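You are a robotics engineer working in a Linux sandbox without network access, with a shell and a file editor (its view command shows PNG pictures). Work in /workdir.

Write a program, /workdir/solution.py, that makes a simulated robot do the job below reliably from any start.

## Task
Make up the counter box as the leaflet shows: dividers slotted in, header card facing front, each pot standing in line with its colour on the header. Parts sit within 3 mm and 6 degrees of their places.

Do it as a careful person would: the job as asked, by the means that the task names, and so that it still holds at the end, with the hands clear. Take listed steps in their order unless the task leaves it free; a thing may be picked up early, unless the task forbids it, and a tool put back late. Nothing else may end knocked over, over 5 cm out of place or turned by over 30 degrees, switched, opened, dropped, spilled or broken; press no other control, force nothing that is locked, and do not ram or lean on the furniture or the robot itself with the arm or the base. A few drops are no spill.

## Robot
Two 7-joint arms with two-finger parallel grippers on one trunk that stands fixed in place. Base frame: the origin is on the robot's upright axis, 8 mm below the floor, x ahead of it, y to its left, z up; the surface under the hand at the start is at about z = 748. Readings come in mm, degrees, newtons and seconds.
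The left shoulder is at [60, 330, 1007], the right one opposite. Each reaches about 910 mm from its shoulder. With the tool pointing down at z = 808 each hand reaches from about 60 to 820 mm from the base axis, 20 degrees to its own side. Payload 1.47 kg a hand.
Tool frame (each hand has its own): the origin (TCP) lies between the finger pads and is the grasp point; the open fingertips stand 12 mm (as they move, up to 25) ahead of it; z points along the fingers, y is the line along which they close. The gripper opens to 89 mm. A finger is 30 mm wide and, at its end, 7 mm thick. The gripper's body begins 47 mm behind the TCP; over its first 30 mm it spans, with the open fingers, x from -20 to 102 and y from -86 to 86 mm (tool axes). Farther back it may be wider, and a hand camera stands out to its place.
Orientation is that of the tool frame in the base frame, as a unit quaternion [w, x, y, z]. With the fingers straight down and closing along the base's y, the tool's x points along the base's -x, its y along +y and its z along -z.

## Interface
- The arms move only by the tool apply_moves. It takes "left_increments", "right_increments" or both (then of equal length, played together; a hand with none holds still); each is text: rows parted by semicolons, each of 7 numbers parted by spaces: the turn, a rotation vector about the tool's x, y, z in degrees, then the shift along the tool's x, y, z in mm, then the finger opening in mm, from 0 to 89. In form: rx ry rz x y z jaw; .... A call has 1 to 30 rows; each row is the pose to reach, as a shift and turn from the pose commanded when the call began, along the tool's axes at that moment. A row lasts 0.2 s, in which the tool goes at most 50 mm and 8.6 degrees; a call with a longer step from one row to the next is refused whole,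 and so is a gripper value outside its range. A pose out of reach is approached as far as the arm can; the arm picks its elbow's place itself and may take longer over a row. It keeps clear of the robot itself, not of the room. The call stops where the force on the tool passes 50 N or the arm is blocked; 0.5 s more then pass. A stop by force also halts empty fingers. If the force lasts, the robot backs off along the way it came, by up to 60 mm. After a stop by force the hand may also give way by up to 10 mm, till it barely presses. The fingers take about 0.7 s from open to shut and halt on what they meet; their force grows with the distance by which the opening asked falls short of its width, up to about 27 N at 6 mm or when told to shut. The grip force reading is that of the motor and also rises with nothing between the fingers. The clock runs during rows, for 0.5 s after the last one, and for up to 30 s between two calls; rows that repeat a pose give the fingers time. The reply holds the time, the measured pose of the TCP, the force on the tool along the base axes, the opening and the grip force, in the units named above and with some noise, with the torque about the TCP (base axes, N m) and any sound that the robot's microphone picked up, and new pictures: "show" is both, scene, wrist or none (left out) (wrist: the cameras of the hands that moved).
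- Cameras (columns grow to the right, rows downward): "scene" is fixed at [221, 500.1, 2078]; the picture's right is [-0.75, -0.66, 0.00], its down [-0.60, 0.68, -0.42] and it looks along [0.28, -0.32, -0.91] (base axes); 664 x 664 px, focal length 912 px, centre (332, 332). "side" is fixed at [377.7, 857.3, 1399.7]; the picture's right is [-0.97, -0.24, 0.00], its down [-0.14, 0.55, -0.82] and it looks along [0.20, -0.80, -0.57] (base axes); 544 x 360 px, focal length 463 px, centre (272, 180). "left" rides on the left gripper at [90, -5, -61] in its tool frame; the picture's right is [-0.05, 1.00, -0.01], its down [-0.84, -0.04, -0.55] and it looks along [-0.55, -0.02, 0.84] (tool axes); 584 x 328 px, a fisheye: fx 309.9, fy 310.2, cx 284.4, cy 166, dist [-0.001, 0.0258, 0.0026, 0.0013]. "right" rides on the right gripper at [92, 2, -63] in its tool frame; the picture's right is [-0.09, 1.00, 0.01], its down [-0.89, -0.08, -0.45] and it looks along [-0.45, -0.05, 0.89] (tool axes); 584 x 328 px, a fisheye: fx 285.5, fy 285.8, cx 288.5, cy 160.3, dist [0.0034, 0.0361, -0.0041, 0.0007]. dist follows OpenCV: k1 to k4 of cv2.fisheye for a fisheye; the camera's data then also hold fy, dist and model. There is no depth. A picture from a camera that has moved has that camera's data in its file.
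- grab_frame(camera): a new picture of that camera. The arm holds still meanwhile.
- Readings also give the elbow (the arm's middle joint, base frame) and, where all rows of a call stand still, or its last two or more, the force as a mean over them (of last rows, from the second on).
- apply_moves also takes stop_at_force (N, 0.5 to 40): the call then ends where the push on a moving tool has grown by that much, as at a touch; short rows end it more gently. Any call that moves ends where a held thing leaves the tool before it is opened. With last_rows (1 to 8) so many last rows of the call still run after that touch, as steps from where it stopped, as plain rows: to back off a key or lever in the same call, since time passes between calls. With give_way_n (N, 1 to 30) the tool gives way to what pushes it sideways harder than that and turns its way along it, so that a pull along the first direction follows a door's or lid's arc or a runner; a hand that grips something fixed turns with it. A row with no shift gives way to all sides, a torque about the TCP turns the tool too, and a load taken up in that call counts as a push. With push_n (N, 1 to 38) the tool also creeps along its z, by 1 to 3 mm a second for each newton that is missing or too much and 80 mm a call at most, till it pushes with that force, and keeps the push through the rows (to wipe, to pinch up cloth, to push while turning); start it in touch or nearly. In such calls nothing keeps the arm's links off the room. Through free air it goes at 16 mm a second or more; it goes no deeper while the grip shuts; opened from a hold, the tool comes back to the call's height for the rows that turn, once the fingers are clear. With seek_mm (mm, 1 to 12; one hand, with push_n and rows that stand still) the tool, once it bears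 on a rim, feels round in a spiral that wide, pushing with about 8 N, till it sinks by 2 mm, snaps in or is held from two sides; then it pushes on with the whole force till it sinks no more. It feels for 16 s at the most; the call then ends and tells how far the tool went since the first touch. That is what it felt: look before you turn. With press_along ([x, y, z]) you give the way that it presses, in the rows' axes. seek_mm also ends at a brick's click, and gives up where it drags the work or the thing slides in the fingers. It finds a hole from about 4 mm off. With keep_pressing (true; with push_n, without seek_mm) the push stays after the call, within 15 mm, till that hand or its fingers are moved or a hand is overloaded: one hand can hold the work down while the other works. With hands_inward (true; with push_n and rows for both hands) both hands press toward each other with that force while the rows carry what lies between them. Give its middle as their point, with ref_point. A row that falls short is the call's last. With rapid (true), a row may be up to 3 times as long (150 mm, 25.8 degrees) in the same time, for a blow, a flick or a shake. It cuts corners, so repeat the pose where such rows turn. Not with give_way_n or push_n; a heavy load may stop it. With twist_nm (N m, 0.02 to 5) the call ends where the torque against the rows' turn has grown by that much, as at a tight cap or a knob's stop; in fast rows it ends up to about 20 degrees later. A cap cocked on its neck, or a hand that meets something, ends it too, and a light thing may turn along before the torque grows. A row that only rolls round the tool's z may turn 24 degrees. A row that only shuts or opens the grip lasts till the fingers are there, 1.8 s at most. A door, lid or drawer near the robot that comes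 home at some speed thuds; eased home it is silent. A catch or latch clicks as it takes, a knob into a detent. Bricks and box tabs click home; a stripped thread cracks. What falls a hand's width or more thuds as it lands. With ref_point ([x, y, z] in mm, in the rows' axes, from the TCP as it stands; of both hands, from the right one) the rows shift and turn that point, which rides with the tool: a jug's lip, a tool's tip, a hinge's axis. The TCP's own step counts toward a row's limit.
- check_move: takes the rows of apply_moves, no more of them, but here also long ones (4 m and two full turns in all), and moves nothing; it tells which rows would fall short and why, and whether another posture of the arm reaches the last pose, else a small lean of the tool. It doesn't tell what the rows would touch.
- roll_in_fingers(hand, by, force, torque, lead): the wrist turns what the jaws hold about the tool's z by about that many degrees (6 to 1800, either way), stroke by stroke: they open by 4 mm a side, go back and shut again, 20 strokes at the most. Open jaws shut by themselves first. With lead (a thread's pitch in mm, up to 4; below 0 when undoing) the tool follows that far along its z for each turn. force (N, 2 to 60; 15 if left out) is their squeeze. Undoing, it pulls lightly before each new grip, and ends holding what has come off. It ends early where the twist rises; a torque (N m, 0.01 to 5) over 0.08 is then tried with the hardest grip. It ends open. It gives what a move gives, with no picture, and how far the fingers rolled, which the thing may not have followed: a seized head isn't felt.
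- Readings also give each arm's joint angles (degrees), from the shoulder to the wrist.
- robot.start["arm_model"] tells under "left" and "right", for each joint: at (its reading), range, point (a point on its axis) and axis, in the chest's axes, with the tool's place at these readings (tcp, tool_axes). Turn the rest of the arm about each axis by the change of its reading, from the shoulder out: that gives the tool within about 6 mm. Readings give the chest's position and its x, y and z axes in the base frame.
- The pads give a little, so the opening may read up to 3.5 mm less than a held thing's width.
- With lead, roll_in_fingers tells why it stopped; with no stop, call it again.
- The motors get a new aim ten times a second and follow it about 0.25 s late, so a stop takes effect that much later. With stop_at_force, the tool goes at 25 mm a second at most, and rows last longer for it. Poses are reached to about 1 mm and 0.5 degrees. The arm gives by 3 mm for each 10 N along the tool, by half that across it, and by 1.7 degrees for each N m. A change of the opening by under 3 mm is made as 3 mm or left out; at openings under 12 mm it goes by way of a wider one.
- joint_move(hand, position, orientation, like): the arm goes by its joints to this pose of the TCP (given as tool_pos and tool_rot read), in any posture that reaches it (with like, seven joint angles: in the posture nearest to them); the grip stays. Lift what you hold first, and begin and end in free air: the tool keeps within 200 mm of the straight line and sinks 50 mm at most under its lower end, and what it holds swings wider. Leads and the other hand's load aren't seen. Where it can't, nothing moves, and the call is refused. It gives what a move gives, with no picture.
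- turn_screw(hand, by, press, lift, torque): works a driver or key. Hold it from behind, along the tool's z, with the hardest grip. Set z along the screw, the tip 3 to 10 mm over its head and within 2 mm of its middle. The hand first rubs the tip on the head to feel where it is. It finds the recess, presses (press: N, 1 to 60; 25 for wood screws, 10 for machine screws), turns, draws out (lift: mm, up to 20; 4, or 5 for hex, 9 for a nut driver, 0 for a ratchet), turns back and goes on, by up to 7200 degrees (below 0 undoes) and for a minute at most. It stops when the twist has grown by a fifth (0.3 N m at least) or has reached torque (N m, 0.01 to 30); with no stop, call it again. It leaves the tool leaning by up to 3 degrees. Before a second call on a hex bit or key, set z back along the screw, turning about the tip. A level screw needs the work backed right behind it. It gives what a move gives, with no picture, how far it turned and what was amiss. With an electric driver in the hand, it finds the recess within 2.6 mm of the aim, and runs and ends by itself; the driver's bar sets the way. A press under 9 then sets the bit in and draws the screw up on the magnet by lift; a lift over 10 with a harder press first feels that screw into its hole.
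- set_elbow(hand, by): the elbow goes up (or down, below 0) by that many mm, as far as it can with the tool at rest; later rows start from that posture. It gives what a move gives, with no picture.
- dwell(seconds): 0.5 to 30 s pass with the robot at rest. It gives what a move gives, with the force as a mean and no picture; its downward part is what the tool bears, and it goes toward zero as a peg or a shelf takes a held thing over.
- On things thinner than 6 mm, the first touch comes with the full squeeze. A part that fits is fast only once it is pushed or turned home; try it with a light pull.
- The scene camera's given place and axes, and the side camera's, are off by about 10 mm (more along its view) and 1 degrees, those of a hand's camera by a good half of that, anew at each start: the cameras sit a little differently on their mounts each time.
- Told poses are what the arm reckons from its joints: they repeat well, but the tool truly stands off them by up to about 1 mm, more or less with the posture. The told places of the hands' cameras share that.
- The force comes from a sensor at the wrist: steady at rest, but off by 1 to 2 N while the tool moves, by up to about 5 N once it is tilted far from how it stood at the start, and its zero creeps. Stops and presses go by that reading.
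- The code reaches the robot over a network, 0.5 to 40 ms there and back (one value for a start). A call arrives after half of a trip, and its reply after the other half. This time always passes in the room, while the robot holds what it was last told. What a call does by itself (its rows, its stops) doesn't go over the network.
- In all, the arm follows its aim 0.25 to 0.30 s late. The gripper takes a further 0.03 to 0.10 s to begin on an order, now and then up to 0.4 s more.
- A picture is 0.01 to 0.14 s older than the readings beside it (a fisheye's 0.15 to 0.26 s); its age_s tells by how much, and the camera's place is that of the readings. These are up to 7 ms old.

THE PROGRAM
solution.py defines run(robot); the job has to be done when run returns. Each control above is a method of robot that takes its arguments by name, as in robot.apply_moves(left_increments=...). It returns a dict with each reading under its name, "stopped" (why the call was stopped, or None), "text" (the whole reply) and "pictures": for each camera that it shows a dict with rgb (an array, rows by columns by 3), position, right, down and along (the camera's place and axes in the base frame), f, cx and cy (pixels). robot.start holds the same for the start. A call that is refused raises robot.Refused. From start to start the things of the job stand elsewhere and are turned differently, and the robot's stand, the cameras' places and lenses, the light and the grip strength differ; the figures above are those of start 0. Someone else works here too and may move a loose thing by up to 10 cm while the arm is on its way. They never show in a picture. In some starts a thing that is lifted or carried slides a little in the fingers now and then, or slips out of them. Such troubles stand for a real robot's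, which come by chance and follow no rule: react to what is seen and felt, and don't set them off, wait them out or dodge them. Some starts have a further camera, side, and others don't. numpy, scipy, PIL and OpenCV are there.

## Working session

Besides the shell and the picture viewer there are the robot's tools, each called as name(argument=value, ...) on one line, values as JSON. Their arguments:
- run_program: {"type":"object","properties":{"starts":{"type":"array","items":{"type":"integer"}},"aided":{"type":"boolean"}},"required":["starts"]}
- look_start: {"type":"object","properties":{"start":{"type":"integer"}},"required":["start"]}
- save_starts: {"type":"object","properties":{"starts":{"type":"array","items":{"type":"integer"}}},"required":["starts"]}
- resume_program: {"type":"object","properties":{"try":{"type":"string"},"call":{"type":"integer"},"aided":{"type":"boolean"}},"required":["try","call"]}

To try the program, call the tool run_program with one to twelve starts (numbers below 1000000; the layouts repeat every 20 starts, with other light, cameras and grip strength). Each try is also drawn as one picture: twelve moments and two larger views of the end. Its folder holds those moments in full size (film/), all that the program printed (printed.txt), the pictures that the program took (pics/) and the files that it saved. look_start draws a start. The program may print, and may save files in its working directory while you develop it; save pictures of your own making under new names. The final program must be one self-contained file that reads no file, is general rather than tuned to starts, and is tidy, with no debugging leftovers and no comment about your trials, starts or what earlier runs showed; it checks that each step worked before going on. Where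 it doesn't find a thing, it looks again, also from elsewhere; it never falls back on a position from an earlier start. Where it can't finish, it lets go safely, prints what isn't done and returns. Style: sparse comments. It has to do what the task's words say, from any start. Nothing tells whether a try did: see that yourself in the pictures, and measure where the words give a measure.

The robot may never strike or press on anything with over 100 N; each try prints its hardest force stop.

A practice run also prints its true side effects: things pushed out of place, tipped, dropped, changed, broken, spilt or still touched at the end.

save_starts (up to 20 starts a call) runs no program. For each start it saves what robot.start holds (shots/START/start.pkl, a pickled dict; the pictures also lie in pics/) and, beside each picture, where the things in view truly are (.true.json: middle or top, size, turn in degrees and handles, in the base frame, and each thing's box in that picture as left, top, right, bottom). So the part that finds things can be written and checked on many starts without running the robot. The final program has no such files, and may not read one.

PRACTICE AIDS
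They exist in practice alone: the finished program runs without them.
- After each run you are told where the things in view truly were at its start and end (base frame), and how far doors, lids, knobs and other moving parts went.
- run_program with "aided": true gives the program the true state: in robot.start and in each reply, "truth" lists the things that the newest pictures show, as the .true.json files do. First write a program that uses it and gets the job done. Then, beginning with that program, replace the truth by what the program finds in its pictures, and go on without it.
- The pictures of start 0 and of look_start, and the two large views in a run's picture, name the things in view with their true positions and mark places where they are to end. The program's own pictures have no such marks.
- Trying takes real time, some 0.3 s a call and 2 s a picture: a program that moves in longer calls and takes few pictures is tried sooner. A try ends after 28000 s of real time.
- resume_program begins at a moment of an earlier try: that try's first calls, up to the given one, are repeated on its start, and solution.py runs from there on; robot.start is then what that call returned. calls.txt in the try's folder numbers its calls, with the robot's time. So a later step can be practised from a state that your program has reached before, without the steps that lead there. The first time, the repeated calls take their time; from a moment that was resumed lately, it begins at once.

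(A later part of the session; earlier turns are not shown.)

```bash
cd /workdir && cat src/p1_base.py src/p2_arm.py src/p2b_shapes.py
```

```text
"""Make up the counter box: long divider, four short dividers, ten pots, header card."""
import copy
import heapq
import itertools
from contextlib import suppress
from dataclasses import dataclass, replace
from functools import lru_cache

import cv2
import numpy as np
from scipy.optimize import least_squares, linear_sum_assignment
from scipy.spatial.transform import Rotation

EX, EY, EZ = np.eye(3)


class Trouble(Exception):
    """A step that did not work."""


class OutOfReach(Trouble):
    """An arm fell short of its goal."""


# ---------------------------------------------------------------- geometry

def turn(rotvec):
    return Rotation.from_rotvec(rotvec, degrees=True).as_matrix()


def rotvec(R):
    return Rotation.from_matrix(R).as_rotvec(degrees=True)


def unit(v):
    return v / np.maximum(np.linalg.norm(v, axis=-1, keepdims=True), 1e-9)


def heading(v):
    return np.degrees(np.arctan2(v[1], v[0]))


def wrap(angle, period=360.0):
    return (angle + period / 2) % period - period / 2


class Pose:
    def __init__(self, p=(0, 0, 0), R=np.eye(3)):
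        self.p, self.R = np.array(p, float), np.array(R, float)

    def __matmul__(self, other):
        return Pose(self.p + self.R @ other.p, self.R @ other.R)

    def __call__(self, points):
        return np.asarray(points, float) @ self.R.T + self.p

    def inv(self):
        return Pose(-self.R.T @ self.p, self.R.T)

    def shifted(self, d):
        return Pose(self.p + d, self.R)

    def nudged(self, shift, rot=(0, 0, 0)):
        return self @ Pose(shift, turn(rot))

    def towards(self, other, t):
        return Pose(self.p + t * (other.p - self.p), self.R @ turn(t * rotvec(self.R.T @ other.R)))

    def gap(self, other):
        return np.linalg.norm(other.p - self.p), np.linalg.norm(rotvec(self.R.T @ other.R))

    @property
    def yaw(self):
        return heading(self.R[:, 0])

    @property
    def tilt(self):
        return np.degrees(np.arccos(np.clip(self.R[2, 2], -1, 1)))


def flat_pose(x, y, z, yaw):
    return Pose((x, y, z), turn(yaw * EZ))


def tool_rot(yaw, lean=0.0):
    """Fingers down, the camera on the side `yaw`, the tips leaning that way by `lean`."""
    return turn(yaw * EZ) @ turn(-lean * EY) @ np.diag([1.0, -1.0, -1.0])


def tool_yaw(R):
    """The camera's side once the fingers are swung straight down."""
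    return heading(R[:, 0] + R[2, 0] / (1.001 - R[2, 2]) * R[:, 2])


def tip_depth(jaw):
    """How far the fingertips stand ahead of the TCP; the fingers swing on links."""
    return np.sqrt(55.0 ** 2 - (jaw / 2 - 9.0) ** 2) - 30.0


# ---------------------------------------------------------------- arms

STRETCH = 648.9           # shoulder to wrist, arm straight
WRIST_BACK, WRIST_SIDE = 246.7, 76.0
SHOULDER, REACH = np.array([60.0, 330.0]), 880.0
OPEN = 89.0


def told_camera(picture):
    u, _, vt = np.linalg.svd(np.column_stack([picture[k] for k in ("right", "down", "along")]))
    return Pose(picture["position"], u @ vt)


class Arm:
    """Moves one hand through absolute poses and keeps track of the commanded one."""

    def __init__(self, robot, name):
        self.robot, self.name, self.reply = robot, name, robot.start
        self.side = 1.0 if name == "left" else -1.0
        model = robot.start["arm_model"][name]
        self.shoulder = np.array(robot.start["chest position"]) + model["point"][0]
        self.roll_sense = np.sign(np.dot(model["axis"][6], model["tool_axes"][2]))
        self.swing_sense = np.sign(model["axis"][0][2])
        self.aim, self.jaw = self.pose, min(self.gap, OPEN)
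        self.mount, self.box, self.board = np.zeros(6), None, None
        self.load, self.hold, self.width, self.aside = None, None, 0.0, False
        self.lens = self.pose.inv() @ told_camera(robot.start["pictures"][name])

    def read(self, key):
        return self.reply[f"{self.name}_{key}"]

    @property
    def pose(self):
        w, x, y, z = self.read("tool_rot")
        return Pose(self.read("tool_pos"), Rotation.from_quat([x, y, z, w]).as_matrix())

    @property
    def gap(self):
        return self.read("finger_gap")

    @property
    def force(self):
        return np.array(self.read("wrist_force"))

    def slack(self, pose):
        """Reach that is left over at this pose of the tool, in mm."""
        d = pose.p - self.shoulder
        along = d @ pose.R[:, 2]
        across = np.sqrt(max(d @ d - along ** 2, 0.0))
        return STRETCH - np.hypot(along - WRIST_BACK, across - WRIST_SIDE)

    def wrist(self, pose):
        """Where the forearm ends."""
        z = pose.R[:, 2]
        out = pose.p - self.shoulder
        return pose.p - WRIST_BACK * z - WRIST_SIDE * unit(out - out @ z * z)

    def strain(self, *poses):
        """Grows as the arm nears its full stretch, a straight wrist or the wrist's stop; the wrist stays high."""
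        worst = 0.0
        for pose in poses:
            slack, z = self.slack(pose), pose.R[:, 2]
            wrist = pose.p - WRIST_BACK * z - self.shoulder
            rolled = abs(wrap(tool_yaw(pose.R) - heading(wrist)))
            if slack < 8 or rolled > 135 or self.wrist(pose)[2] < self.box.p[2] + 75:
                return np.inf
            bend = 35 + 0.1 * max(0, 300 - slack) - np.degrees(np.arcsin(z @ unit(wrist * [1, 1, 0])))
            worst = max(worst, max(0, 40 - slack) / 15 + max(0, 15 - bend) / 10 + max(0, rolled - 60) / 50)
        return worst

    @property
    def awkward(self):
        joints = self.read("joint angles")
        return abs(joints[2]) > 50 or abs(joints[4]) > 100 or joints[5] < 0

    @property
    def hand(self):
        return Thing("hand", self.pose, BODY + finger_blocks(self.gap))

    @property
    def pinch(self):
        """Where the fingertips are, in the frame of the load."""
        return self.hold.inv()(tip_depth(self.width) * EZ)

    def square_up(self):
        """A card that is held by its faces lies midway between the fingers."""
        if self.width < 6:
            normal, pinch = self.hold.R[:, 1], self.pinch * [1, 0, 1]
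            R = Rotation.align_vectors([EY * np.sign(normal[1])], [normal])[0].as_matrix() @ self.hold.R
            self.hold = Pose(tip_depth(self.width) * EZ - R @ pinch, R)

    def within_reach(self, pose, margin=10.0):
        """The pose, drawn towards the shoulder as far as it has to be."""
        inward = unit((self.shoulder - pose.p) * [1, 1, 0])
        for _ in range(80):
            if self.slack(pose) >= margin:
                break
            pose = pose.shifted(4 * inward)
        return pose

    def bearing(self, point):
        return heading(point - self.shoulder)

    def eye_pose(self, target, yaw, tilt, distance):
        """The tool pose whose camera looks at `target`, `tilt` degrees from straight down towards `yaw`."""
        along = self.lens.R[:, 2]
        R = tool_rot(yaw, tilt + np.degrees(np.arctan2(-along[0], along[2])))
        return Pose(target - R @ (distance * along + self.lens.p), R)

    def increments(self, rows):
        steps = [(self.aim.inv() @ pose, jaw) for pose, jaw in rows]
        text = ";".join(" ".join(f"{v:.4f}" for v in (*rotvec(step.R), *step.p, jaw)) for step, jaw in steps)
        return {f"{self.name}_increments": text}

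    def reaches(self, path):
        """Whether the arm can follow the path from the posture that it is in."""
        rows = [(pose, self.jaw) for pose in reversed(path[::-1 - len(path) // 30])]
        with suppress(self.robot.Refused):
            return "fall short" not in self.robot.check_move(**self.increments(rows))["text"]
        return False

    def play(self, rows, **options):
        """Runs (pose, jaw) rows; returns why they were stopped, if they were."""
        for first in range(0, len(rows), 30):
            part = rows[first:first + 30]
            try:
                self.reply = self.robot.apply_moves(**self.increments(part), **options)
            except self.robot.Refused as refusal:
                raise Trouble(f"a move was refused: {refusal}") from None
            self.aim, self.jaw = part[-1]
            stopped = self.reply["stopped"] or next((k for k in self.reply if "out of reach" in k), None)
            if stopped:
                self.aim = self.pose
            if self.load and ("left the tool" in str(stopped) or self.gap < self.width / 2):
                lost, self.load = self.load, None
                lost.pose = self.pose @ self.hold
                raise Trouble(f"the {lost.name} slipped out of the fingers")
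            if stopped:
                return stopped
        return None

    def rows(self, path, jaw=None, step=45.0, angle=8.0):
        jaw, here, rows = self.jaw if jaw is None else jaw, self.aim, []
        for goal in path:
            far, turned = here.gap(goal)
            count = max(1, int(np.ceil(max(far / step, turned / angle))))
            rows += [(here.towards(goal, k / count), jaw) for k in range(1, count + 1)]
            here = goal
        return rows

    def move(self, *path, jaw=None, step=45.0, angle=8.0, rest=0, **options):
        rows = self.rows(path, jaw, step, angle)
        return self.play(rows + rows[-1:] * rest, **options)

    def glide(self, path, jaw=None, rest=0):
        """Follows closely spaced poses, with as few rows as the step limits allow."""
        kept = [self.aim]
        for pose, following in zip(path, path[1:]):
            far, turned = kept[-1].gap(following)
            if far > 41 or turned > 8:
                kept.append(pose)
        return self.move(*kept[1:], path[-1], jaw=jaw, rest=rest)

    def swing(self, goal):
        """Goes by the joints, into a posture with the elbow up and the wrist untwisted."""
        bearing = self.bearing(goal.p - WRIST_BACK * goal.R[:, 2])
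        rolled = wrap(tool_yaw(goal.R) - bearing)
        like = [self.swing_sense * bearing, 20, 0, 110, 0, 60, -self.roll_sense * rolled]
        x, y, z, w = Rotation.from_matrix(goal.R).as_quat()
        try:
            self.reply = self.robot.joint_move(hand=self.name, position=goal.p.tolist(), orientation=[w, x, y, z],
                                               like=[float(v) for v in like])
        except self.robot.Refused:
            print('   swing refused')  #DEV
            return False
        self.aim = self.pose if self.reply["stopped"] else goal
        return not self.reply["stopped"]

    def centre_wrist(self):
        angle = -self.roll_sense * self.read("joint angles")[6]
        self.play([(self.aim.nudged((0, 0, 0), EZ * angle * k / 9), self.jaw) for k in range(1, 10)])

    def feel(self, goal, force, step):
        """Goes on until something pushes back; gives how far short of the goal that was."""
        stopped = self.move(goal, step=step, stop_at_force=force)
        return np.linalg.norm(goal.p - self.pose.p) if stopped else 0.0

    def feel_along(self, *stages):
        """Feels through (goal, force, step) stages as far as the first touch."""
        for stage in stages:
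            if self.feel(*stage):
                break

    def set_jaw(self, jaw):
        return self.play([(self.aim, jaw)] * 2)

    def grip(self, thing, tool, width, askew=0.0):
        """Shuts the fingers; tells whether they hold something of that width."""
        self.set_jaw(0)
        if abs(self.gap - width) < 1.5 + width / 12 + askew and self.gap > width / 2:
            self.load, self.hold, self.width = thing, tool.inv(), width
        return self.load is thing

    def release(self, place, jaw, back=45.0):
        self.load.pose, self.load = place, None
        self.set_jaw(jaw)
        self.move(self.within_reach(self.aim.nudged(-back * EZ)), step=15, rest=2)

    def settle(self, goal):
        """Takes out what the joints' friction leaves over."""
        for _ in range(4):
            now = self.pose
            far, turned = now.gap(goal)
            if far < 0.4 and turned < 0.2 or far > 5:
                break
            self.move(self.aim.towards(self.aim @ now.inv() @ goal, 0.6))
        self.aim = goal


# ---------------------------------------------------------------- shapes

# Box frame: middle of the liner's rim, x to the back, y to the left.
RIM, DEPTH, PITCH, ROW = 48.3, 41.7, 53.0, 26.5
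LINER_IN, LINER_OUT = np.array([51.4, 130.6]), np.array([55.7, 134.9])
CHANNEL = 60.0
POT_RADIUS, POT_HEIGHT = 19.0, 58.0
RACK_HEIGHT, RACK_FLOOR = 18.0, 6.0
PATCH_WIDTH, PATCH_LOW, PATCH_HIGH = 47.0, 56.0, 87.0
HUES = {"red": 2.0, "gold": 41.0, "green": 140.0, "blue": 222.0, "purple": 278.0}


@dataclass(frozen=True)
class Kind:
    """A card. Its frame lies in the middle of its lower edge, x along it, z up."""
    name: str
    length: float
    height: float
    rack: tuple
    slots: tuple = (0.0,)
    notches: tuple = ()
    notched: tuple = (0.0, 0.0)

    @property
    def pinch(self):
        return 18.0 if self is SHORT else 21.0

    @property
    def flips(self):
        """The ways round in which it may sit."""
        return [Pose()] if self is HEADER else [Pose(), flat_pose(0, 0, 0, 180)]

    @property
    def middle(self):
        return self.height / 2 * EZ

    @property
    def block(self):
        return block((-self.length / 2, self.length / 2), (-1.5, 1.5), (0, self.height))


LONG = Kind("long divider", 269.0, 38.0, (80.0, 22.0), notches=(-79.5, -26.5, 26.5, 79.5), notched=(19.0, 38.0))
SHORT = Kind("short divider", 110.0, 38.0, (45.0, 76.0), (-54.0, -18.0, 18.0, 54.0), (0.0,), (0.0, 19.0))
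HEADER = Kind("header card", 268.0, 125.0, (80.0, 22.0))


def block(x, y, z):
    return np.sort(np.array([x, y, z], float).T, axis=0)


def rack_block(kind):
    return block((-kind.rack[0], kind.rack[0]), (-kind.rack[1], kind.rack[1]),
                 (-RACK_FLOOR, RACK_HEIGHT - RACK_FLOOR))


def rack_bars(kind):
    """The rack as the bars between its slots."""
    cuts = [-kind.rack[1], *(slot + side for slot in kind.slots for side in (-2, 2)), kind.rack[1]]
    return [block(rack_block(kind)[:, 0], y, rack_block(kind)[:, 2]) for y in zip(cuts[::2], cuts[1::2])]


def lattice(*ranges, step):
    axes = [np.linspace(lo, hi, int(np.ceil((hi - lo) / step)) + 1) for lo, hi in ranges]
    return np.stack(np.meshgrid(*axes, indexing="ij"), -1).reshape(-1, len(ranges))


def corners(b):
    return np.array(list(itertools.product(*b.T)))


def block_distance(b, points):
    d = np.maximum(b[0] - points, points - b[1])
    return np.linalg.norm(np.maximum(d, 0), axis=-1) + np.minimum(d.max(-1), 0)


def finger_blocks(jaw):
    tip, half = tip_depth(jaw), jaw / 2
    return [block(x, (s * y0, s * y1), z) for s in (-1, 1) for x, y0, y1, z in (
        ((-15, 15), half, half + 7, (tip - 10, tip)),
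        ((-15, 15), half, half + 13, (tip - 44, tip - 10)),
        ((-15, 15), half, half + 28, (tip - 60, tip - 44)),
        ((-8, 8), half, half + 47, (tip - 90, tip - 60)))]


POT = [block((-a, a), (-b, b), (0, POT_HEIGHT)) for a, b in ((19, 8), (15, 15), (8, 19))]
BOX = [block((-60, 66), (-139, 139), (-RIM, -DEPTH)),
       block((-60, -LINER_IN[0]), (-139, 139), (-RIM, 0)), block((LINER_IN[0], 66), (-139, 139), (-RIM, 0)),
       block((-60, 66), (-139, -LINER_IN[1]), (-RIM, 0)), block((-60, 66), (LINER_IN[1], 139), (-RIM, 0))]
PLATE = [block(x, (s * 139, s * y), (-RIM, height - RIM)) for s in (-1, 1)
         for x, y, height in (((-65, 72), 160, 3), ((-38, 44), 156, 5.5), ((-42, 47), 145, 12))]
LINER_SEAMS = [block((-x, x), (-y, y), (z - 1, z)) for (x, y), z in ((LINER_OUT, 0), (LINER_IN, -DEPTH))]
BODY = [block((-38, 38), (-57, 57), (-160, -47)), block((-63, -38), (-23, 23), (-121, -81)),
        block((68, 112), (-22, 22), (-100, -52)), block((38, 68), (-10, 10), (-130, -90)),
        block((-50, 50), (-50, 50), (-270, -160))]


def skin(blocks, step):
    """Points on the surfaces of the blocks."""
    filled = [(b, lattice(*b.T, step=step)) for b in blocks]
    return np.vstack([points[block_distance(b, points) > -1e-6] for b, points in filled])


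@lru_cache(maxsize=None)
def hand_points(jaw):
    return np.vstack([skin(finger_blocks(jaw), 7.5), skin(BODY, 16)])


@dataclass(eq=False)
class Thing:
    """A rigid thing: blocks in the frame `pose`."""
    name: str
    pose: Pose
    blocks: list
    kind: object = None


def distances(points, things, enough=25.0):
    """From each point to the nearest of the things, up to `enough`."""
    least = np.full(np.shape(points)[:-1], float(enough))
    for thing in things:
        local, bounds = thing.pose.inv()(points), np.vstack(thing.blocks)
        near = np.all((local > bounds.min(0) - enough) & (local < bounds.max(0) + enough), axis=-1)
        if near.any():
            least[near] = np.min([least[near], *(block_distance(b, local[near]) for b in thing.blocks)], axis=0)
    return least


def clearance(points, things, enough=25.0):
    return distances(points, things, enough).min()


def blocked(eye, points, blocks):
    """Whether the line of sight to each point passes through one of the blocks."""
    hit = np.zeros(len(points), bool)
    d = points - eye
    d = np.where(np.abs(d) < 1e-6, 1e-6, d)
    for b in blocks:
        t = np.sort(((b + [[0.1], [-0.1]] - eye)[:, None] / d), axis=0)
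        hit |= (t[0].max(1) < np.minimum(t[1].min(1), 1.0)) & (t[1].min(1) > 0)
    return hit


def segment(a, b, step):
    """Rows of point and direction along an edge."""
    a, b = np.array(a, float), np.array(b, float)
    count = max(1, round(np.linalg.norm(b - a) / step))
    points = a + np.outer((np.arange(count) + 0.5) / count, b - a)
    return np.hstack([points, np.tile(unit(b - a), (count, 1))])


def block_edges(b, step):
    return np.vstack([segment(p, q, step) for p, q in itertools.combinations(corners(b), 2)
                      if np.count_nonzero(p != q) == 1 and np.abs(p - q).max() > 4])
```

```bash
cd /workdir && cat src/p3_view.py src/p4_match.py
```

```text
# ---------------------------------------------------------------- pictures

class View:
    """A picture with its camera; `arm.mount` corrects the told place of a hand camera."""

    def __init__(self, picture, arm=None):
        self.told, self.arm = told_camera(picture), arm
        self.tool, self.jaw = (arm.pose, arm.gap) if arm else (None, None)
        self.focal = np.array([picture["f"], picture.get("fy", picture["f"])])
        self.centre = np.array([picture["cx"], picture["cy"]])
        self.dist = np.array(picture["dist"]) if picture.get("model") == "fisheye" else None
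        self.rgb = np.asarray(picture["rgb"], np.float32)
        self.size = np.array(self.rgb.shape[1::-1])
        self.cache = {}
        self.balance()
        self.free = np.ones(self.rgb.shape[:2], np.float32)
        if arm:
            self.free = self.without([Thing("fingers", self.tool, finger_blocks(self.jaw))]).free

    def without(self, things):
        """The same picture with these things masked out."""
        view, free = copy.copy(self), np.ones_like(self.free)
        for thing in things:
            for b in thing.blocks:
                points = thing.pose(lattice(*(b + [[-1.5], [1.5]]).T, step=15))
                outline = self.project(points[(points - self.camera.p) @ self.camera.R[:, 2] > 20])
                if len(outline):
                    cv2.fillConvexPoly(free, cv2.convexHull(np.rint(outline).astype(np.int32)), 0)
        view.free = self.free * cv2.erode(free, np.ones((7, 7)))
        return view

    def balance(self):
        """Takes the grey table as white, then works out hue and saturation."""
        smooth = cv2.GaussianBlur(self.rgb, (0, 0), 0.8) + 2
        pixels = smooth[::4, ::4].reshape(-1, 3)
        pixels = pixels[(pixels.min(1) > 45) & (pixels.max(1) < 245)]
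        tint = np.log(pixels / pixels[:, 1:2]) if len(pixels) else np.zeros((1, 3))
        white = np.zeros(3)
        for width in (0.3, 0.2, 0.12, 0.08, 0.08):
            near = np.linalg.norm(tint - white, axis=1) < width
            if near.sum() > 50:
                white = np.median(tint[near], axis=0)
        self.white = np.exp(white).astype(np.float32)
        self.colour = smooth / self.white
        self.hue, self.sat, self.value = cv2.split(cv2.cvtColor(self.colour, cv2.COLOR_RGB2HSV))

    @property
    def camera(self):
        return self.told.nudged(self.arm.mount[:3], self.arm.mount[3:]) if self.arm else self.told

    def project(self, points, camera=None):
        camera = camera or self.camera
        c = (np.asarray(points) - camera.p) @ camera.R
        if self.dist is None:
            return self.centre + self.focal * c[..., :2] / np.maximum(c[..., 2:], 1e-3)
        r = np.maximum(np.hypot(c[..., 0], c[..., 1]), 1e-9)
        t = np.arctan2(r, c[..., 2])
        bent = t * np.polyval(np.r_[self.dist[::-1], 1], np.minimum(t * t, 2.0))
        return self.centre + self.focal * c[..., :2] * (bent / r)[..., None]

    def rays(self, uv):
        xy = (np.asarray(uv, float) - self.centre) / self.focal
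        if self.dist is None:
            return unit(np.concatenate([xy, np.ones_like(xy[..., :1])], -1)) @ self.camera.R.T
        t = bent = np.linalg.norm(xy, axis=-1, keepdims=True)
        for _ in range(8):
            t = bent / np.polyval(np.r_[self.dist[::-1], 1], t * t)
        return np.concatenate([unit(xy) * np.sin(t), np.cos(t)], -1) @ self.camera.R.T

    def on_level(self, uv, z):
        d, eye = self.rays(uv), self.camera.p
        return eye + d * (z - eye[2]) / np.minimum(d[..., 2:], -1e-3)

    def inside(self, uv, margin=3):
        return np.all((uv >= margin) & (uv <= self.size - 1 - margin), axis=-1)

    def clear(self, uv):
        return self.inside(uv) & (self.sample(self.free, uv, cv2.INTER_NEAREST) > 0)

    def feature(self, function, *arguments):
        if (function, arguments) not in self.cache:
            self.cache[function, arguments] = function(self, *arguments).astype(np.float32)
        return self.cache[function, arguments]

    def blurred(self, width, feature=None):
        if (width, feature) not in self.cache:
            image = self.feature(*feature) if feature else self.rgb
            self.cache[width, feature] = cv2.GaussianBlur(image, (0, 0), 0.7 * width)
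        return self.cache[width, feature]

    @staticmethod
    def sample(image, uv, mode=cv2.INTER_LINEAR):
        flat = np.clip(uv, -10, 1e4).reshape(-1, 2).astype(np.float32)
        padded = np.pad(flat, ((0, -len(flat) % 1024), (0, 0))).reshape(-1, 1024, 2)
        out = cv2.remap(image, padded, None, mode, borderMode=cv2.BORDER_REPLICATE)
        return out.reshape(-1, *image.shape[2:])[:len(flat)].reshape(*uv.shape[:-1], *image.shape[2:])


# ---------------------------------------------------------------- matching

def ramp(x, zero, one):
    return np.clip((x - zero) / (one - zero), 0, 1)


def hue_off(view, hue):
    return np.abs(wrap(view.hue - hue))


def brown(view):
    return ramp(hue_off(view, 32), 16, 10) * ramp(view.sat, 0.18, 0.36) * ramp(view.sat, 0.84, 0.74)


def warmth(view):
    return (view.colour[..., 0] - view.colour[..., 2]) * ramp(view.sat, 0.8, 0.7)


def dark(view):
    return ramp(view.value, 75, 50) * ramp(view.sat, 0.45, 0.3)


def pale(view):
    return ramp(view.sat, 0.3, 0.18)


def whiteness(view):
    return 100 * np.log(view.colour.min(-1) + 12)


def whiter_than_table(view):
    white = view.feature(whiteness)
    return ramp(white - np.median(white[view.sat < 0.2]), 0, 40)


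def tone(view, width):
    return np.log(view.blurred(width) + 12)


def golden(view):
    return view.sat + wrap(view.hue - HUES["gold"]) / 70 + view.value / 1500


def board_shade(views, box):
    """How golden the empty box looks to a camera; gold paint has to look more so."""
    points = box(lattice((-50, 50), (-128, 128), (0, 0), step=6))
    return np.median([view.sample(golden(view), view.project(points)) for view in views])


def painted(view, colour):
    saturated = ramp(view.sat, 0.28, 0.38)
    if colour == "gold":
        return ramp(hue_off(view, 43), 16, 9) * ramp(golden(view) - view.arm.board, 0.04, 0.15) * saturated
    return ramp(hue_off(view, HUES[colour]), 24, 17) * saturated


def vivid(view):
    return np.max([painted(view, colour) for colour in HUES], axis=0)


def tint(view, colour):
    """How far each pixel leans towards the colour."""
    pure = np.cos(np.radians(HUES[colour] - np.array([0, 120, 240])))
    return 210 * np.log(view.blurred(0.7) / view.white + 100) @ pure


BROWN, DARK, VIVID = (brown,), (dark,), (vivid,)


def top_scores(views, layers, yaws, level, area, cell=3.0):
    """Slides layers of (feature, height, points, weight) over the table; gives places and scores by yaw."""
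    r = int(np.ceil(max(np.linalg.norm(points, axis=1).max() for _, _, points, _ in layers) / cell)) + 2
    xs, ys = (lo + cell * np.arange(-r, int((hi - lo) / cell) + r + 1) for lo, hi in area)
    grid = np.stack(np.meshgrid(xs, ys, indexing="ij"), -1)
    maps = {}
    for feature, z, _, _ in layers:
        if (feature, z) not in maps:
            total, seen = np.zeros((2, *grid.shape[:2]), np.float32)
            points = np.dstack([grid, np.full(grid.shape[:2], level + z)])
            for view in views:
                uv = view.project(points)
                weight = view.clear(uv) * view.focal[0] ** 2 / np.sum((points - view.camera.p) ** 2, -1)
                total += view.sample(view.feature(*feature), uv) * weight
                seen += weight
            maps[feature, z] = total / np.maximum(seen, 1e-3)
    scores = []
    for yaw in yaws:
        kernels = {key: np.zeros((2 * r + 1, 2 * r + 1), np.float32) for key in maps}
        for feature, z, points, weight in layers:
            at = np.rint(points @ turn(yaw * EZ)[:2, :2].T / cell).astype(int) + r
            np.add.at(kernels[feature, z], tuple(at.T), weight / len(points))
        scores.append(sum(cv2.matchTemplate(maps[key], kernels[key], cv2.TM_CCORR) for key in maps))
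    return grid[r:-r, r:-r], np.array(scores)


def top_search(views, layers, yaws, level, area):
    places, scores = top_scores(views, layers, yaws, level, area)
    k, i, j = np.unravel_index(scores.argmax(), scores.shape)
    return flat_pose(*places[i, j], level, yaws[k]), scores[k, i, j]


def patch(x, y, hole=(0, 0)):
    points = lattice((-x, x), (-y, y), step=2.5)
    return points[(np.abs(points) >= hole).any(1)]


def around(point, reach):
    return [(v - reach, v + reach) for v in point[:2]]


def edge_normals(view, points, directions, camera=None):
    uv = view.project(points, camera)
    along = unit(view.project(points + 0.5 * directions, camera) - uv)
    return uv, along[..., ::-1] * [-1, 1]


def edge_strength(view, points, directions, width, feature=None):
    """The change of colour across edges or, given a feature, its rise towards their right side."""
    uv, normal = edge_normals(view, points, directions)
    image = view.blurred(width, feature)
    step = view.sample(image, uv + width * normal) - view.sample(image, uv - width * normal)
    step = step if feature else np.linalg.norm(step, axis=-1)
    return step / (np.abs(step) + 30)


def hidden_from(eye, points, things):
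    behind = np.zeros(len(points), bool)
    for thing in things:
        back = thing.pose.inv()
        behind |= blocked(back(eye), back(points), thing.blocks)
    return behind


def hidden(view, points, things):
    return hidden_from(view.camera.p, points, things)


def depth_map(view, things):
    """How far each pixel sees before it meets one of the things; zero where the picture is masked."""
    depth = 1e4 * np.pad(view.free[1:-1, 1:-1], 1)
    rays = view.rays(np.indices(depth.shape)[::-1].transpose(1, 2, 0)).astype(np.float32)
    for thing in things:
        eye = thing.pose.inv()(view.camera.p)
        for b in thing.blocks:
            uv = view.project(thing.pose(lattice(*b.T, step=40)))
            (u0, v0), (u1, v1) = np.clip([uv.min(0) - 2, uv.max(0) + 3], 0, view.size).astype(int)
            t0, t1 = (b - eye)[:, None, None] / (rays[v0:v1, u0:u1] @ thing.pose.R + 1e-9)
            enters, leaves = np.minimum(t0, t1).max(-1), np.maximum(t0, t1).min(-1)
            part = depth[v0:v1, u0:u1]
            np.copyto(part, enters, where=(0 < enters) & (enters < np.minimum(leaves, part)))
    return depth


def climb(score, seeds, spans, pivot, rounds=12):
    """Lets many poses climb `score` in ever finer steps and weeds them out; gives the best and its score."""
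    chance = np.random.default_rng(0)
    p, R = np.array([seed.p for seed in seeds]), np.array([seed.R for seed in seeds])
    for k in range(rounds):
        count = max(16, 160 // len(p))
        steps = chance.normal(size=(len(p), count, 6)) * spans * 0.06 ** (k / rounds)
        steps[:, 0] = 0
        tried_R = R[:, None] @ turn(steps[..., 3:].reshape(-1, 3)).reshape(-1, count, 3, 3)
        tried_p = p[:, None] + (steps[..., :3] + pivot) @ R.transpose(0, 2, 1) - tried_R @ pivot
        scores = score(tried_p.reshape(-1, 3), tried_R.reshape(-1, 3, 3)).reshape(-1, count)
        kept = np.argsort(-scores.max(1))[:max(1, round(0.62 * len(p)))]
        best = kept, scores.argmax(1)[kept]
        p, R = tried_p[best], tried_R[best]
    return Pose(p[0], R[0]), scores.max()


def carried(p, R, points):
    return p[:, None] + points @ R.transpose(0, 2, 1)


def visible_edges(view, pose, edges, blocks, others=()):
    points = pose(edges[:, :3])
    return edges[view.clear(view.project(points)) & ~hidden(view, points, [Thing("", pose, blocks), *others])]


def edge_search(views, pose, edges, blocks, spans, others=(), feature=None, finest=0.12):
    """Searches the pose that lays the model's edges on the pictures' edges.

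    spans: half ranges of shift and turn, in the model's axes. Gives the pose and its mean score.
    """
    spans = np.array(spans, float)
    lever = np.array([np.linalg.norm(np.cross(edges[:, :3], axis), axis=1).max() for axis in np.eye(3)])
    per_mm = np.r_[np.ones(3), np.degrees(1 / np.maximum(lever, 1))]
    free = np.count_nonzero(spans)
    step = max(1.0, (np.prod(2 * (spans / per_mm)[spans > 0]) / 5000) ** (1 / free))
    score = 0.0
    while step > finest:
        axes = [np.arange(-np.ceil(s / (step * k)), np.ceil(s / (step * k)) + 0.5) * step * k
                for s, k in zip(spans, per_mm)]
        tries = np.stack(np.meshgrid(*axes, indexing="ij"), -1).reshape(-1, 6)
        p, R = pose(tries[:, :3]), pose.R @ turn(tries[:, 3:])
        total, count = np.zeros(len(tries)), 0
        for view in views:
            seen = visible_edges(view, pose, edges, blocks, others)
            if len(seen):
                pixel = np.linalg.norm(pose.p - view.camera.p) / view.focal[0]
                width = max(1.0, round(1.4 * step / pixel) / 2)
                for k in np.array_split(np.arange(len(p)), len(p) // 150 + 1):
                    points, directions = carried(p[k], R[k], seen[:, :3]), carried(0 * p[k], R[k], seen[:, 3:])
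                    total[k] += edge_strength(view, points, directions, width, feature).sum(1)
                count += len(seen)
        total /= max(count, 1)
        best = total.argmax()
        pose, score = Pose(p[best], R[best]), total[best]
        spans, step = np.where(spans > 0, 1.99 * step * per_mm, 0), step / 2
    return pose, score


def trace(view, image, points, directions, brighter, reach, camera=None):
    """Finds, across each edge, the steepest rise of `image` towards the brighter side (else the right)."""
    uv, normal = edge_normals(view, points, directions, camera)
    if brighter is not None:
        normal *= np.sign(np.sum((view.project(points + 0.5 * brighter, camera) - uv) * normal, -1))[:, None]
    s = np.arange(-reach - 1, reach + 1.01, 0.25)
    values = view.sample(image, uv[:, None] + s[:, None] * normal[:, None], cv2.INTER_CUBIC)
    rise = values[:, 4:] - values[:, :-4]
    k = np.clip(rise.argmax(1), 1, rise.shape[1] - 2)
    before, peak, after = (rise[np.arange(len(k)), k + d] for d in (-1, 0, 1))
    at = s[k + 2] + 0.25 * np.clip(0.5 * (before - after) / np.minimum(before - 2 * peak + after, -1e-6), -1, 1)
    found = uv + at[:, None] * normal
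    return found, normal, (peak > 6) & (peak >= before) & (peak >= after) & view.clear(found)


# ---------------------------------------------------------------- the box

def liner_edges():
    """Rows of point, direction, brighter side and facing for the top of the liner."""
    rows = []
    for s in (-1, 1):
        for out, along, runs, gaps in (
                (s * EX, EY, [k * PITCH + d for k in range(-2, 3) for d in np.linspace(-16, 16, 5)], LONG.notches),
                (s * EY, EX, [d for d in np.linspace(-45, 45, 14) if abs(d) > 8], (0.0,))):
            inner, outer = out * np.r_[LINER_IN, 0], out * np.r_[LINER_OUT, 0]
            for d in runs:
                rows.append([outer + d * along, along, -out, 0 * EZ])
                rows.append([inner + d * along, along, out, -out])
            for d, e in itertools.product(gaps, (-1, 1)):
                rows.append([(inner + outer) / 2 + (d + 4.8 * e) * along, out, e * along, 0 * EZ])
    return np.array(rows)


LINER = liner_edges()
OUTLINE = np.abs(LINER[:, 0, :2] / LINER_OUT).max(1) > 0.999
BOX_LAYERS = [(BROWN, 0, patch(53, 132, (30, 110)), 0.7), (BROWN, 0, patch(30, 110), 0.3),
              (BROWN, 0, patch(69, 148, (58, 137)), -1.0)]
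ROUGH_BOX = [(BROWN, 0, patch(50, 128), 1.0), (BROWN, 0, patch(80, 159, (63, 142)), -0.5),
             (DARK, -10, patch(75, 154, (55, 134)), 0.5)]


@dataclass
class Lock:
    """The liner as traced in one picture, and the box's pose as that camera alone has it."""
    view: View
    box: Pose
    points: np.ndarray
    found: np.ndarray
    normals: np.ndarray

    def misfit(self, box, camera):
        return np.sum((self.view.project(box(self.points), camera) - self.found) * self.normals, -1)


def lock_box(view, guess, reaches=(4, 2, 1.5), others=()):
    camera, box, lock = view.camera, guess, None
    for reach in reaches:
        points, directions, brighter, facing = (LINER[:, k] @ box.R.T for k in range(4))
        points = points + box.p
        image = view.feature(warmth) if reach > 4 else view.blurred(0.7)[..., 0].copy()
        found, normals, ok = trace(view, image, points, directions, brighter, reach, camera)
        ok &= OUTLINE if reach > 4 else ~facing.any(1) | (np.sum(unit(camera.p - points) * facing, 1) > 0.15)
        ok &= ~hidden(view, points, others)
        if ok.sum() < 25:
            return None
        lock = Lock(view, box, LINER[ok, 0], found[ok], normals[ok])
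        start = guess.inv() @ box
        fit = least_squares(lambda x: np.r_[lock.misfit(guess.nudged(x[:3], x[3:]), camera), x[:3] / 40, x[3:] / 2],
                            np.r_[start.p, rotvec(start.R)], loss="soft_l1" if reach > 4 else "cauchy",
                            f_scale=0.5, max_nfev=30)
        box = lock.box = guess.nudged(fit.x[:3], fit.x[3:])
    good = np.abs(lock.misfit(box, camera)) < 0.8
    lengthwise = np.abs(LINER[ok, 2, 1]) > 0.5
    if good.mean() < 0.7 or min((good & lengthwise).sum(), (good & ~lengthwise).sum()) < 8 or box.tilt > 2.5:
        return None
    return Lock(view, box, lock.points[good], lock.found[good], lock.normals[good])


def calibrate(locks):
    """The level box and the camera mount that fit one hand's pictures best."""
    def misfit(x):
        box, mount, slips = flat_pose(*x[:4]), x[4:10], x[10:].reshape(-1, 6)
        parts = [lock.misfit(box, lock.view.told.nudged(mount[:3] + slip[:3], mount[3:] + slip[3:]))
                 for lock, slip in zip(locks, slips)]
        return np.r_[np.concatenate(parts), mount[:3] / 5, mount[3:] / 0.6, (slips / np.repeat([0.4, 0.1], 3)).ravel()]

    first = locks[0].box
    x = least_squares(misfit, np.r_[first.p, first.yaw, locks[0].view.arm.mount, np.zeros(6 * len(locks))]).x
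    return flat_pose(*x[:4]), x[4:10]
```

```bash
cd /workdir && cat src/p6_bench.py src/pz_main.py
```

```text
# ---------------------------------------------------------------- the bench

TABLE_GUESS = 745.0
FREE_AIR = 70.0
WORK_DEPTH = 218.0        # the hands keep out of the leaflet's room, this far behind the box
CROSS_REACH = 260.0
WORK_AREA = ((380, 980), (-700, 600))


class Bench:
    """Both arms, what is known to stand on the table, and moves through free air."""

    def __init__(self, robot):
        self.robot = robot
        self.arms = [Arm(robot, name) for name in ("left", "right")]
        self.things = []
        self.box = Thing("box", flat_pose(600, 0, TABLE_GUESS + RIM, 0), BOX)

    def other(self, arm):
        return self.arms[arm is self.arms[0]]

    def table(self, arm=None):
        return (arm.box if arm else self.box.pose).p[2] - RIM

    @property
    def area(self):
        x, y, _ = self.box.pose.p
        return (x - 280, x + 380), (y - 500, y + 500)

    def obstacles(self, *but):
        top = Thing("table", flat_pose(0, 0, self.table(), 0), [block((-2000, 2000), (-2000, 2000), (-100, 0))])
        backdrop = Thing("backdrop", self.box.pose.nudged((WORK_DEPTH, 0, -RIM), 18 * EY),
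                         [block((0, 90), (-420, 35), (0, 330))])
        plate = Thing("plate", self.box.pose, PLATE)
        return [thing for thing in (top, self.box, plate, backdrop, *self.things) if thing not in but]

    def crowding(self, poses, jaw, *but, spare=0.0):
        """Grows as the hand comes near other things at these poses; without bound where it would touch them."""
        room = min(clearance(pose(hand_points(jaw)), self.obstacles(*but), 10) for pose in poses) + spare
        return np.inf if room < 2 else max(0.0, 10 - room) / 4

    def bare_spots(self, thing, radius):
        """Free places on the table in front of the box and beside it."""
        spots = self.box.pose(lattice((-180, 20), (-300, 300), (-RIM, -RIM), step=50))
        things = self.obstacles(thing)[1:]
        return [spot for spot in spots if spot[0] > 420 and clearance(spot + 10 * EZ[None], things, radius) >= radius]

    def look(self, arm):
        return View(self.robot.grab_frame(camera=arm.name)["pictures"][arm.name], arm)

    def route(self, arm, goal, levels):
        """Up, across and down; the wrist never turns through its far stop."""
        stops = [pose.shifted((level - pose.p[2]) * EZ) for pose, level in zip((arm.aim, goal), levels)]
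        yaws = [tool_yaw(pose.R) for pose in stops]
        if abs(yaws[1] - yaws[0]) > 120:
            stops.insert(1, Pose((stops[0].p + stops[1].p) / 2, tool_rot(np.mean(yaws), 15)))
        path, here = [], arm.aim
        for stop in (*stops, goal):
            far, turned = here.gap(stop)
            count = int(np.ceil(max(far / 20, turned / 7.5) - 1e-6))
            path += [here.towards(stop, k / count) for k in range(1, count + 1)]
            here = stop
        margin = min(10.0, arm.slack(goal), arm.slack(arm.aim))
        return [arm.within_reach(pose, margin) for pose in path] or [goal]

    def way(self, arm, goal, jaw):
        """The lowest way on which hand and load pass everything, and a pot wherever it may stand."""
        points = hand_points(round(arm.gap if jaw is None else max(jaw, arm.gap)))
        if arm.load:
            points = np.vstack([points, arm.hold(skin(arm.load.blocks, 10))])
        things = [*self.obstacles(arm.load), self.other(arm).hand]
        needed = min(14.0, *(clearance(pose(points), things) for pose in (arm.aim, goal))) - 1
        low = [pose.p[2] + max(0.0, self.table() + FREE_AIR - pose(points)[:, 2].min()) for pose in (arm.aim, goal)]
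        ways = []
        for levels in (low, *([max(low) + rise] * 2 for rise in (0, 12, 25, 50, 80, 120))):
            path = self.route(arm, goal, levels)
            ways.append((min(clearance(pose(points), things) for pose in path), path))
            if ways[-1][0] >= needed:
                break
        print('      tight way',arm.name,needed,[round(w[0],1) for w in ways]) if ways[-1][0]<needed else None  #DEV
        return max(ways, key=lambda way: way[0])[1]

    def travel(self, arm, goal, jaw=None, rest=2):
        stopped = arm.glide(self.way(arm, goal, jaw), jaw, rest)
        if stopped:
            mishap = OutOfReach if "out of reach" in stopped else Trouble
            raise mishap(f"the {arm.name} arm was stopped on its way: {stopped}")

    def relocate(self, arm, goal, jaw=None):
        """Takes an empty hand to the goal from high up, which also sets its posture right."""
        def raised(pose):
            return arm.within_reach(pose.shifted(max(0.0, self.table() + 200 - pose.p[2]) * EZ))

        arm.aside = False
        if arm.aim.gap(raised(arm.aim))[0] > 5:
            self.travel(arm, raised(arm.aim), rest=0)
        arm.swing(raised(goal))
        self.travel(arm, goal, jaw)

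    def reach_out(self, arm, goal, jaw):
        if arm.aside or arm.awkward:
            self.relocate(arm, goal, jaw)
        else:
            self.travel(arm, goal, jaw)

    def park(self, arm):
        if arm.aside != "parked":
            self.relocate(arm, Pose((400, arm.side * 620, self.table() + 240), tool_rot(arm.side * 30, 0)))
            arm.aside = "parked"

    def wing(self, arm):
        return Pose((450, arm.side * 380, self.table() + 240), tool_rot(arm.side * 20))

    def withdraw(self, arm):
        """Parks an arm that is near the other hand's load, which a swing would not mind."""
        self.travel(arm, self.wing(arm), rest=0)
        self.park(arm)

    def grasp(self, arm, thing, tool, width, askew=0.0):
        """Goes on from a pose that is ready for it, and backs off again if that fails."""
        goal, jaw = thing.pose @ tool, arm.jaw
        near = goal.nudged(-22 * EZ)
        arm.move(near, step=15, angle=4)
        short = arm.feel(goal.nudged(-7 * EZ), 6, 5)
        short = short + 7 if short else arm.feel(goal, 4, 2)
        say(arm,f'   grasp short {short:.1f}') if short else None  #DEV
        if short:
            arm.move(arm.pose.nudged((tip_depth(jaw) - tip_depth(width) - 0.2) * EZ))
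        allowed = 6 if thing.blocks is POT else 8.5
        if short > allowed or not arm.grip(thing, thing.pose.inv() @ arm.aim, width, askew):
            say(arm,'   missed')  #DEV
            arm.set_jaw(jaw)
            arm.move(near)
            raise Trouble(f"the fingers missed the {thing.name}")

    def set_down(self, arm, place, start, jaw):
        """Lowers the load from `start` above the place until it bears, and lets go."""
        def tool(height):
            return place.shifted(height * EZ) @ arm.hold.inv()

        arm.feel(tool(start), 6, 5)
        arm.settle(tool(start))
        if arm.feel(tool(4), 5, 5) > 4:
            arm.move(tool(start), step=10)
            raise Trouble(f"the {arm.load.name} met something on its way down")
        arm.feel(tool(-8), 4, 1.5)
        say(arm,f'   lowered {(arm.pose@arm.hold).p[2]-place.p[2]:.1f}')  #DEV
        arm.release(place, jaw)

    def put_away(self, arm):
        """Lowers the load over a free place until it bears, and lets go there."""
        points = (arm.pose @ arm.hold)(skin(arm.load.blocks, 10))
        foot = np.r_[points.mean(0)[:2], points[:, 2].min()]
        spot = min(self.bare_spots(arm.load, 55) or [foot], key=lambda spot: np.linalg.norm(spot - foot))
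        self.travel(arm, arm.within_reach(arm.aim.shifted(spot - foot + FREE_AIR * EZ), 40))
        arm.feel(arm.aim.shifted((self.table() - spot[2] - FREE_AIR - 8) * EZ), 4, 5)
        arm.release(arm.pose @ arm.hold, arm.width + 14)

    def view_from(self, arm, target, yaw, tilt, distance):
        """Looks at the target: more slantwise, more from the shoulder's side and from farther off as need be."""
        for _ in range(50):
            pose = arm.eye_pose(target, yaw, tilt, distance)
            if arm.wrist(pose)[2] < self.table() + 200 or arm.slack(pose) < 25 and tilt > 35:
                distance += 12
            elif arm.slack(pose) < 25:
                yaw, tilt = yaw + 0.15 * wrap(arm.bearing(target) - yaw), tilt + 3
            else:
                break
        with suppress(OutOfReach):
            self.relocate(arm, arm.within_reach(pose), OPEN)
        return self.look(arm)

    def box_in(self, view):
        """The box's pose as this picture has it, or as the arm knew it."""
        known = view.arm.box
        lock = lock_box(view, known, others=[*self.things, self.other(view.arm).hand])
        print('      lock',view.arm.name,lock and (len(lock.points),(known.inv()@lock.box).p,rotvec((known.inv()@lock.box).R)))  #DEV
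        if lock is None or np.any(np.array(known.gap(lock.box)) > (4, 1.5)):
            return known
        x = least_squares(lambda x: np.r_[lock.misfit(known.nudged(x[:3], x[3:]), view.camera), x[:3], x[3:] / 0.2],
                          np.zeros(6)).x
        return known.nudged(x[:3], x[3:])

    def spot_box(self, views):
        pose, score = top_search(views, ROUGH_BOX, np.arange(-40, 41, 4), TABLE_GUESS + RIM, WORK_AREA)
        if score > 0.65:
            self.box.pose = pose
        return score > 0.65

    def find_box(self):
        by_name = {arm.name: arm for arm in self.arms}
        views = [View(picture, by_name.get(name)) for name, picture in self.robot.start["pictures"].items()]
        for arm in self.arms:
            arm.centre_wrist()
        for arm in self.arms:
            if self.spot_box(views):
                return
            self.park(self.other(arm))
            views.append(self.view_from(arm, np.array([600, arm.side * 150, TABLE_GUESS]), 0, 10, 420))
        if not self.spot_box(views[-2:]):
            raise Trouble("the box was not found")

    def calibrate(self, arm):
        """Finds the box exactly, and with it how the arm's camera sits; gives the pictures."""
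        self.park(self.other(arm))
        views, locks, guess = [], [], self.box.pose
        for attempt, (turned, tilt, distance) in enumerate(
                ((0, 5, 280), (-55, 10, 230), (0, -18, 210), (55, 10, 230), (0, 25, 240), (-25, 0, 250), (25, 0, 250))):
            if attempt > 4 and len(locks) > 3:
                break
            views.append(self.view_from(arm, guess.p, 0.6 * arm.bearing(guess.p) + turned, tilt, distance))
            yaws = guess.yaw + np.arange(-10, 11) / (10 if locks else 1)
            guess, _ = top_search(views[-1:], BOX_LAYERS, yaws, guess.p[2], around(guess.p, 24 if locks else 60))
            lock = lock_box(views[-1], guess, (14, 7, 3, 2, 1.5))
            if lock and len(lock.points) > 60:
                locks.append(lock)
                guess = flat_pose(*lock.box.p, lock.box.yaw)
        if len(locks) < 3:
            self.spot_box(views)
            raise Trouble(f"the {arm.name} camera did not make out the box")
        arm.box, arm.mount = calibrate(locks)
        print('calibrated',arm.name,len(locks),arm.box.p,round(arm.box.yaw,2),arm.mount)  #DEV
        self.box.pose, arm.board = arm.box, board_shade(views, arm.box)
        return views

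    def views_round(self, arm, target, distance=240, slantwise=False):
        """Pictures of one place from three sides."""
        self.park(self.other(arm))
        sides = ((-35, 42), (0, 35), (35, 42)) if slantwise else ((-60, 28), (0, 0), (60, 28))
        return [self.view_from(arm, target, 0.6 * arm.bearing(target) + turned, tilt, distance)
                for turned, tilt in sides]

    def overview(self, arm, shift=0.0):
        """Pictures of the arm's side of the table."""
        self.park(self.other(arm))
        views = []
        for x, y, tilt in ((170, 130, 20), (100, 330, 10), (-90, 240, 0)):
            target = self.box.pose((x + shift / 2, arm.side * (y + shift), -20))
            views.append(self.view_from(arm, target, 0.4 * arm.bearing(target), tilt, 350))
        return views


# ---------------------------------------------------------------- the job

class Job:
    def __init__(self, robot):
        self.bench = Bench(robot)
        self.racks = {kind: Rack(self.bench, kind) for kind in (HEADER, SHORT, LONG)}
        self.pots = Pots(self.bench)

    def survey(self):
        """Finds everything that is loose, with more pictures from elsewhere if some of it does not show."""
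        bench, views = self.bench, []
        for arm in sorted(bench.arms, key=lambda arm: bool(arm.aside)):
            views += bench.views_round(arm, bench.box.pose.p, 270) if arm.box else bench.calibrate(arm)
            views += bench.overview(arm)
        for shift in (90, -90, None):
            found = [not rack.waiting or rack.find(views) for rack in self.racks.values()]
            self.pots.find(views)
            if shift is None or all(found) and not self.pots.missing():
                break
            views += [view for arm in bench.arms for view in bench.overview(arm, shift)]
        if not all(rack.base.pose for rack in self.racks.values()):
            raise Trouble("not all cards were found")
        header = self.racks[HEADER]
        self.pots.order = self.pots.order or read_header(views, header.base.pose, header.others())

    def free_hands(self):
        for arm in self.bench.arms:
            if arm.load and arm.load.blocks is POT:
                self.pots.rest(arm)

    def persist(self, step, tries):
        """After a mishap, takes stock and has another go."""
        for attempt in range(tries):
            try:
                if attempt:
                    self.free_hands()
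                    if step != self.survey and not any(arm.load for arm in self.bench.arms):
                        self.survey()
                return step()
            except (Trouble, ValueError):
                import sys,traceback; print('TROUBLE',sys.exc_info()[1]); isinstance(sys.exc_info()[1],Trouble) or traceback.print_exc(file=sys.stdout)  #DEV
                if attempt == tries - 1:
                    raise

    def fitting(self, kind, x, y, yaw):
        return Fitting(self.bench, self.racks, self.pots, kind, flat_pose(x, y, -DEPTH, yaw)).run

    def steps(self):
        yield "finding the box", self.bench.find_box, 1
        yield "finding the parts", self.survey, 3
        yield "the long divider", self.fitting(LONG, 0, 0, 90), 8
        for number, y in enumerate(LONG.notches[::-1], 1):
            yield f"short divider {number}", self.fitting(SHORT, 0, y, 0), 8
        yield "the pots", self.pots.fill, 10
        yield "the header card", self.fitting(HEADER, CHANNEL, 0, 90), 8
        yield "the last check of the pots", self.pots.fill, 3

    def finish(self):
        for arm in sorted(self.bench.arms, key=lambda arm: bool(arm.load)):
            with suppress(Trouble):
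                if arm.load:
                    self.bench.put_away(arm)
            with suppress(Trouble):
                self.bench.park(arm)

    def run(self):
        steps = list(self.steps())
        try:
            while steps:
                self.persist(*steps[0][1:])
                steps.pop(0)
            print("The counter box is made up.")
        except Exception as trouble:
            import sys,traceback; traceback.print_exc(file=sys.stdout)  #DEV
            print(f"Stopped: {trouble}. Not done: {', '.join(name for name, _, _ in steps)}.")
        finally:
            self.finish()


def run(robot):
    Job(robot).run()
```

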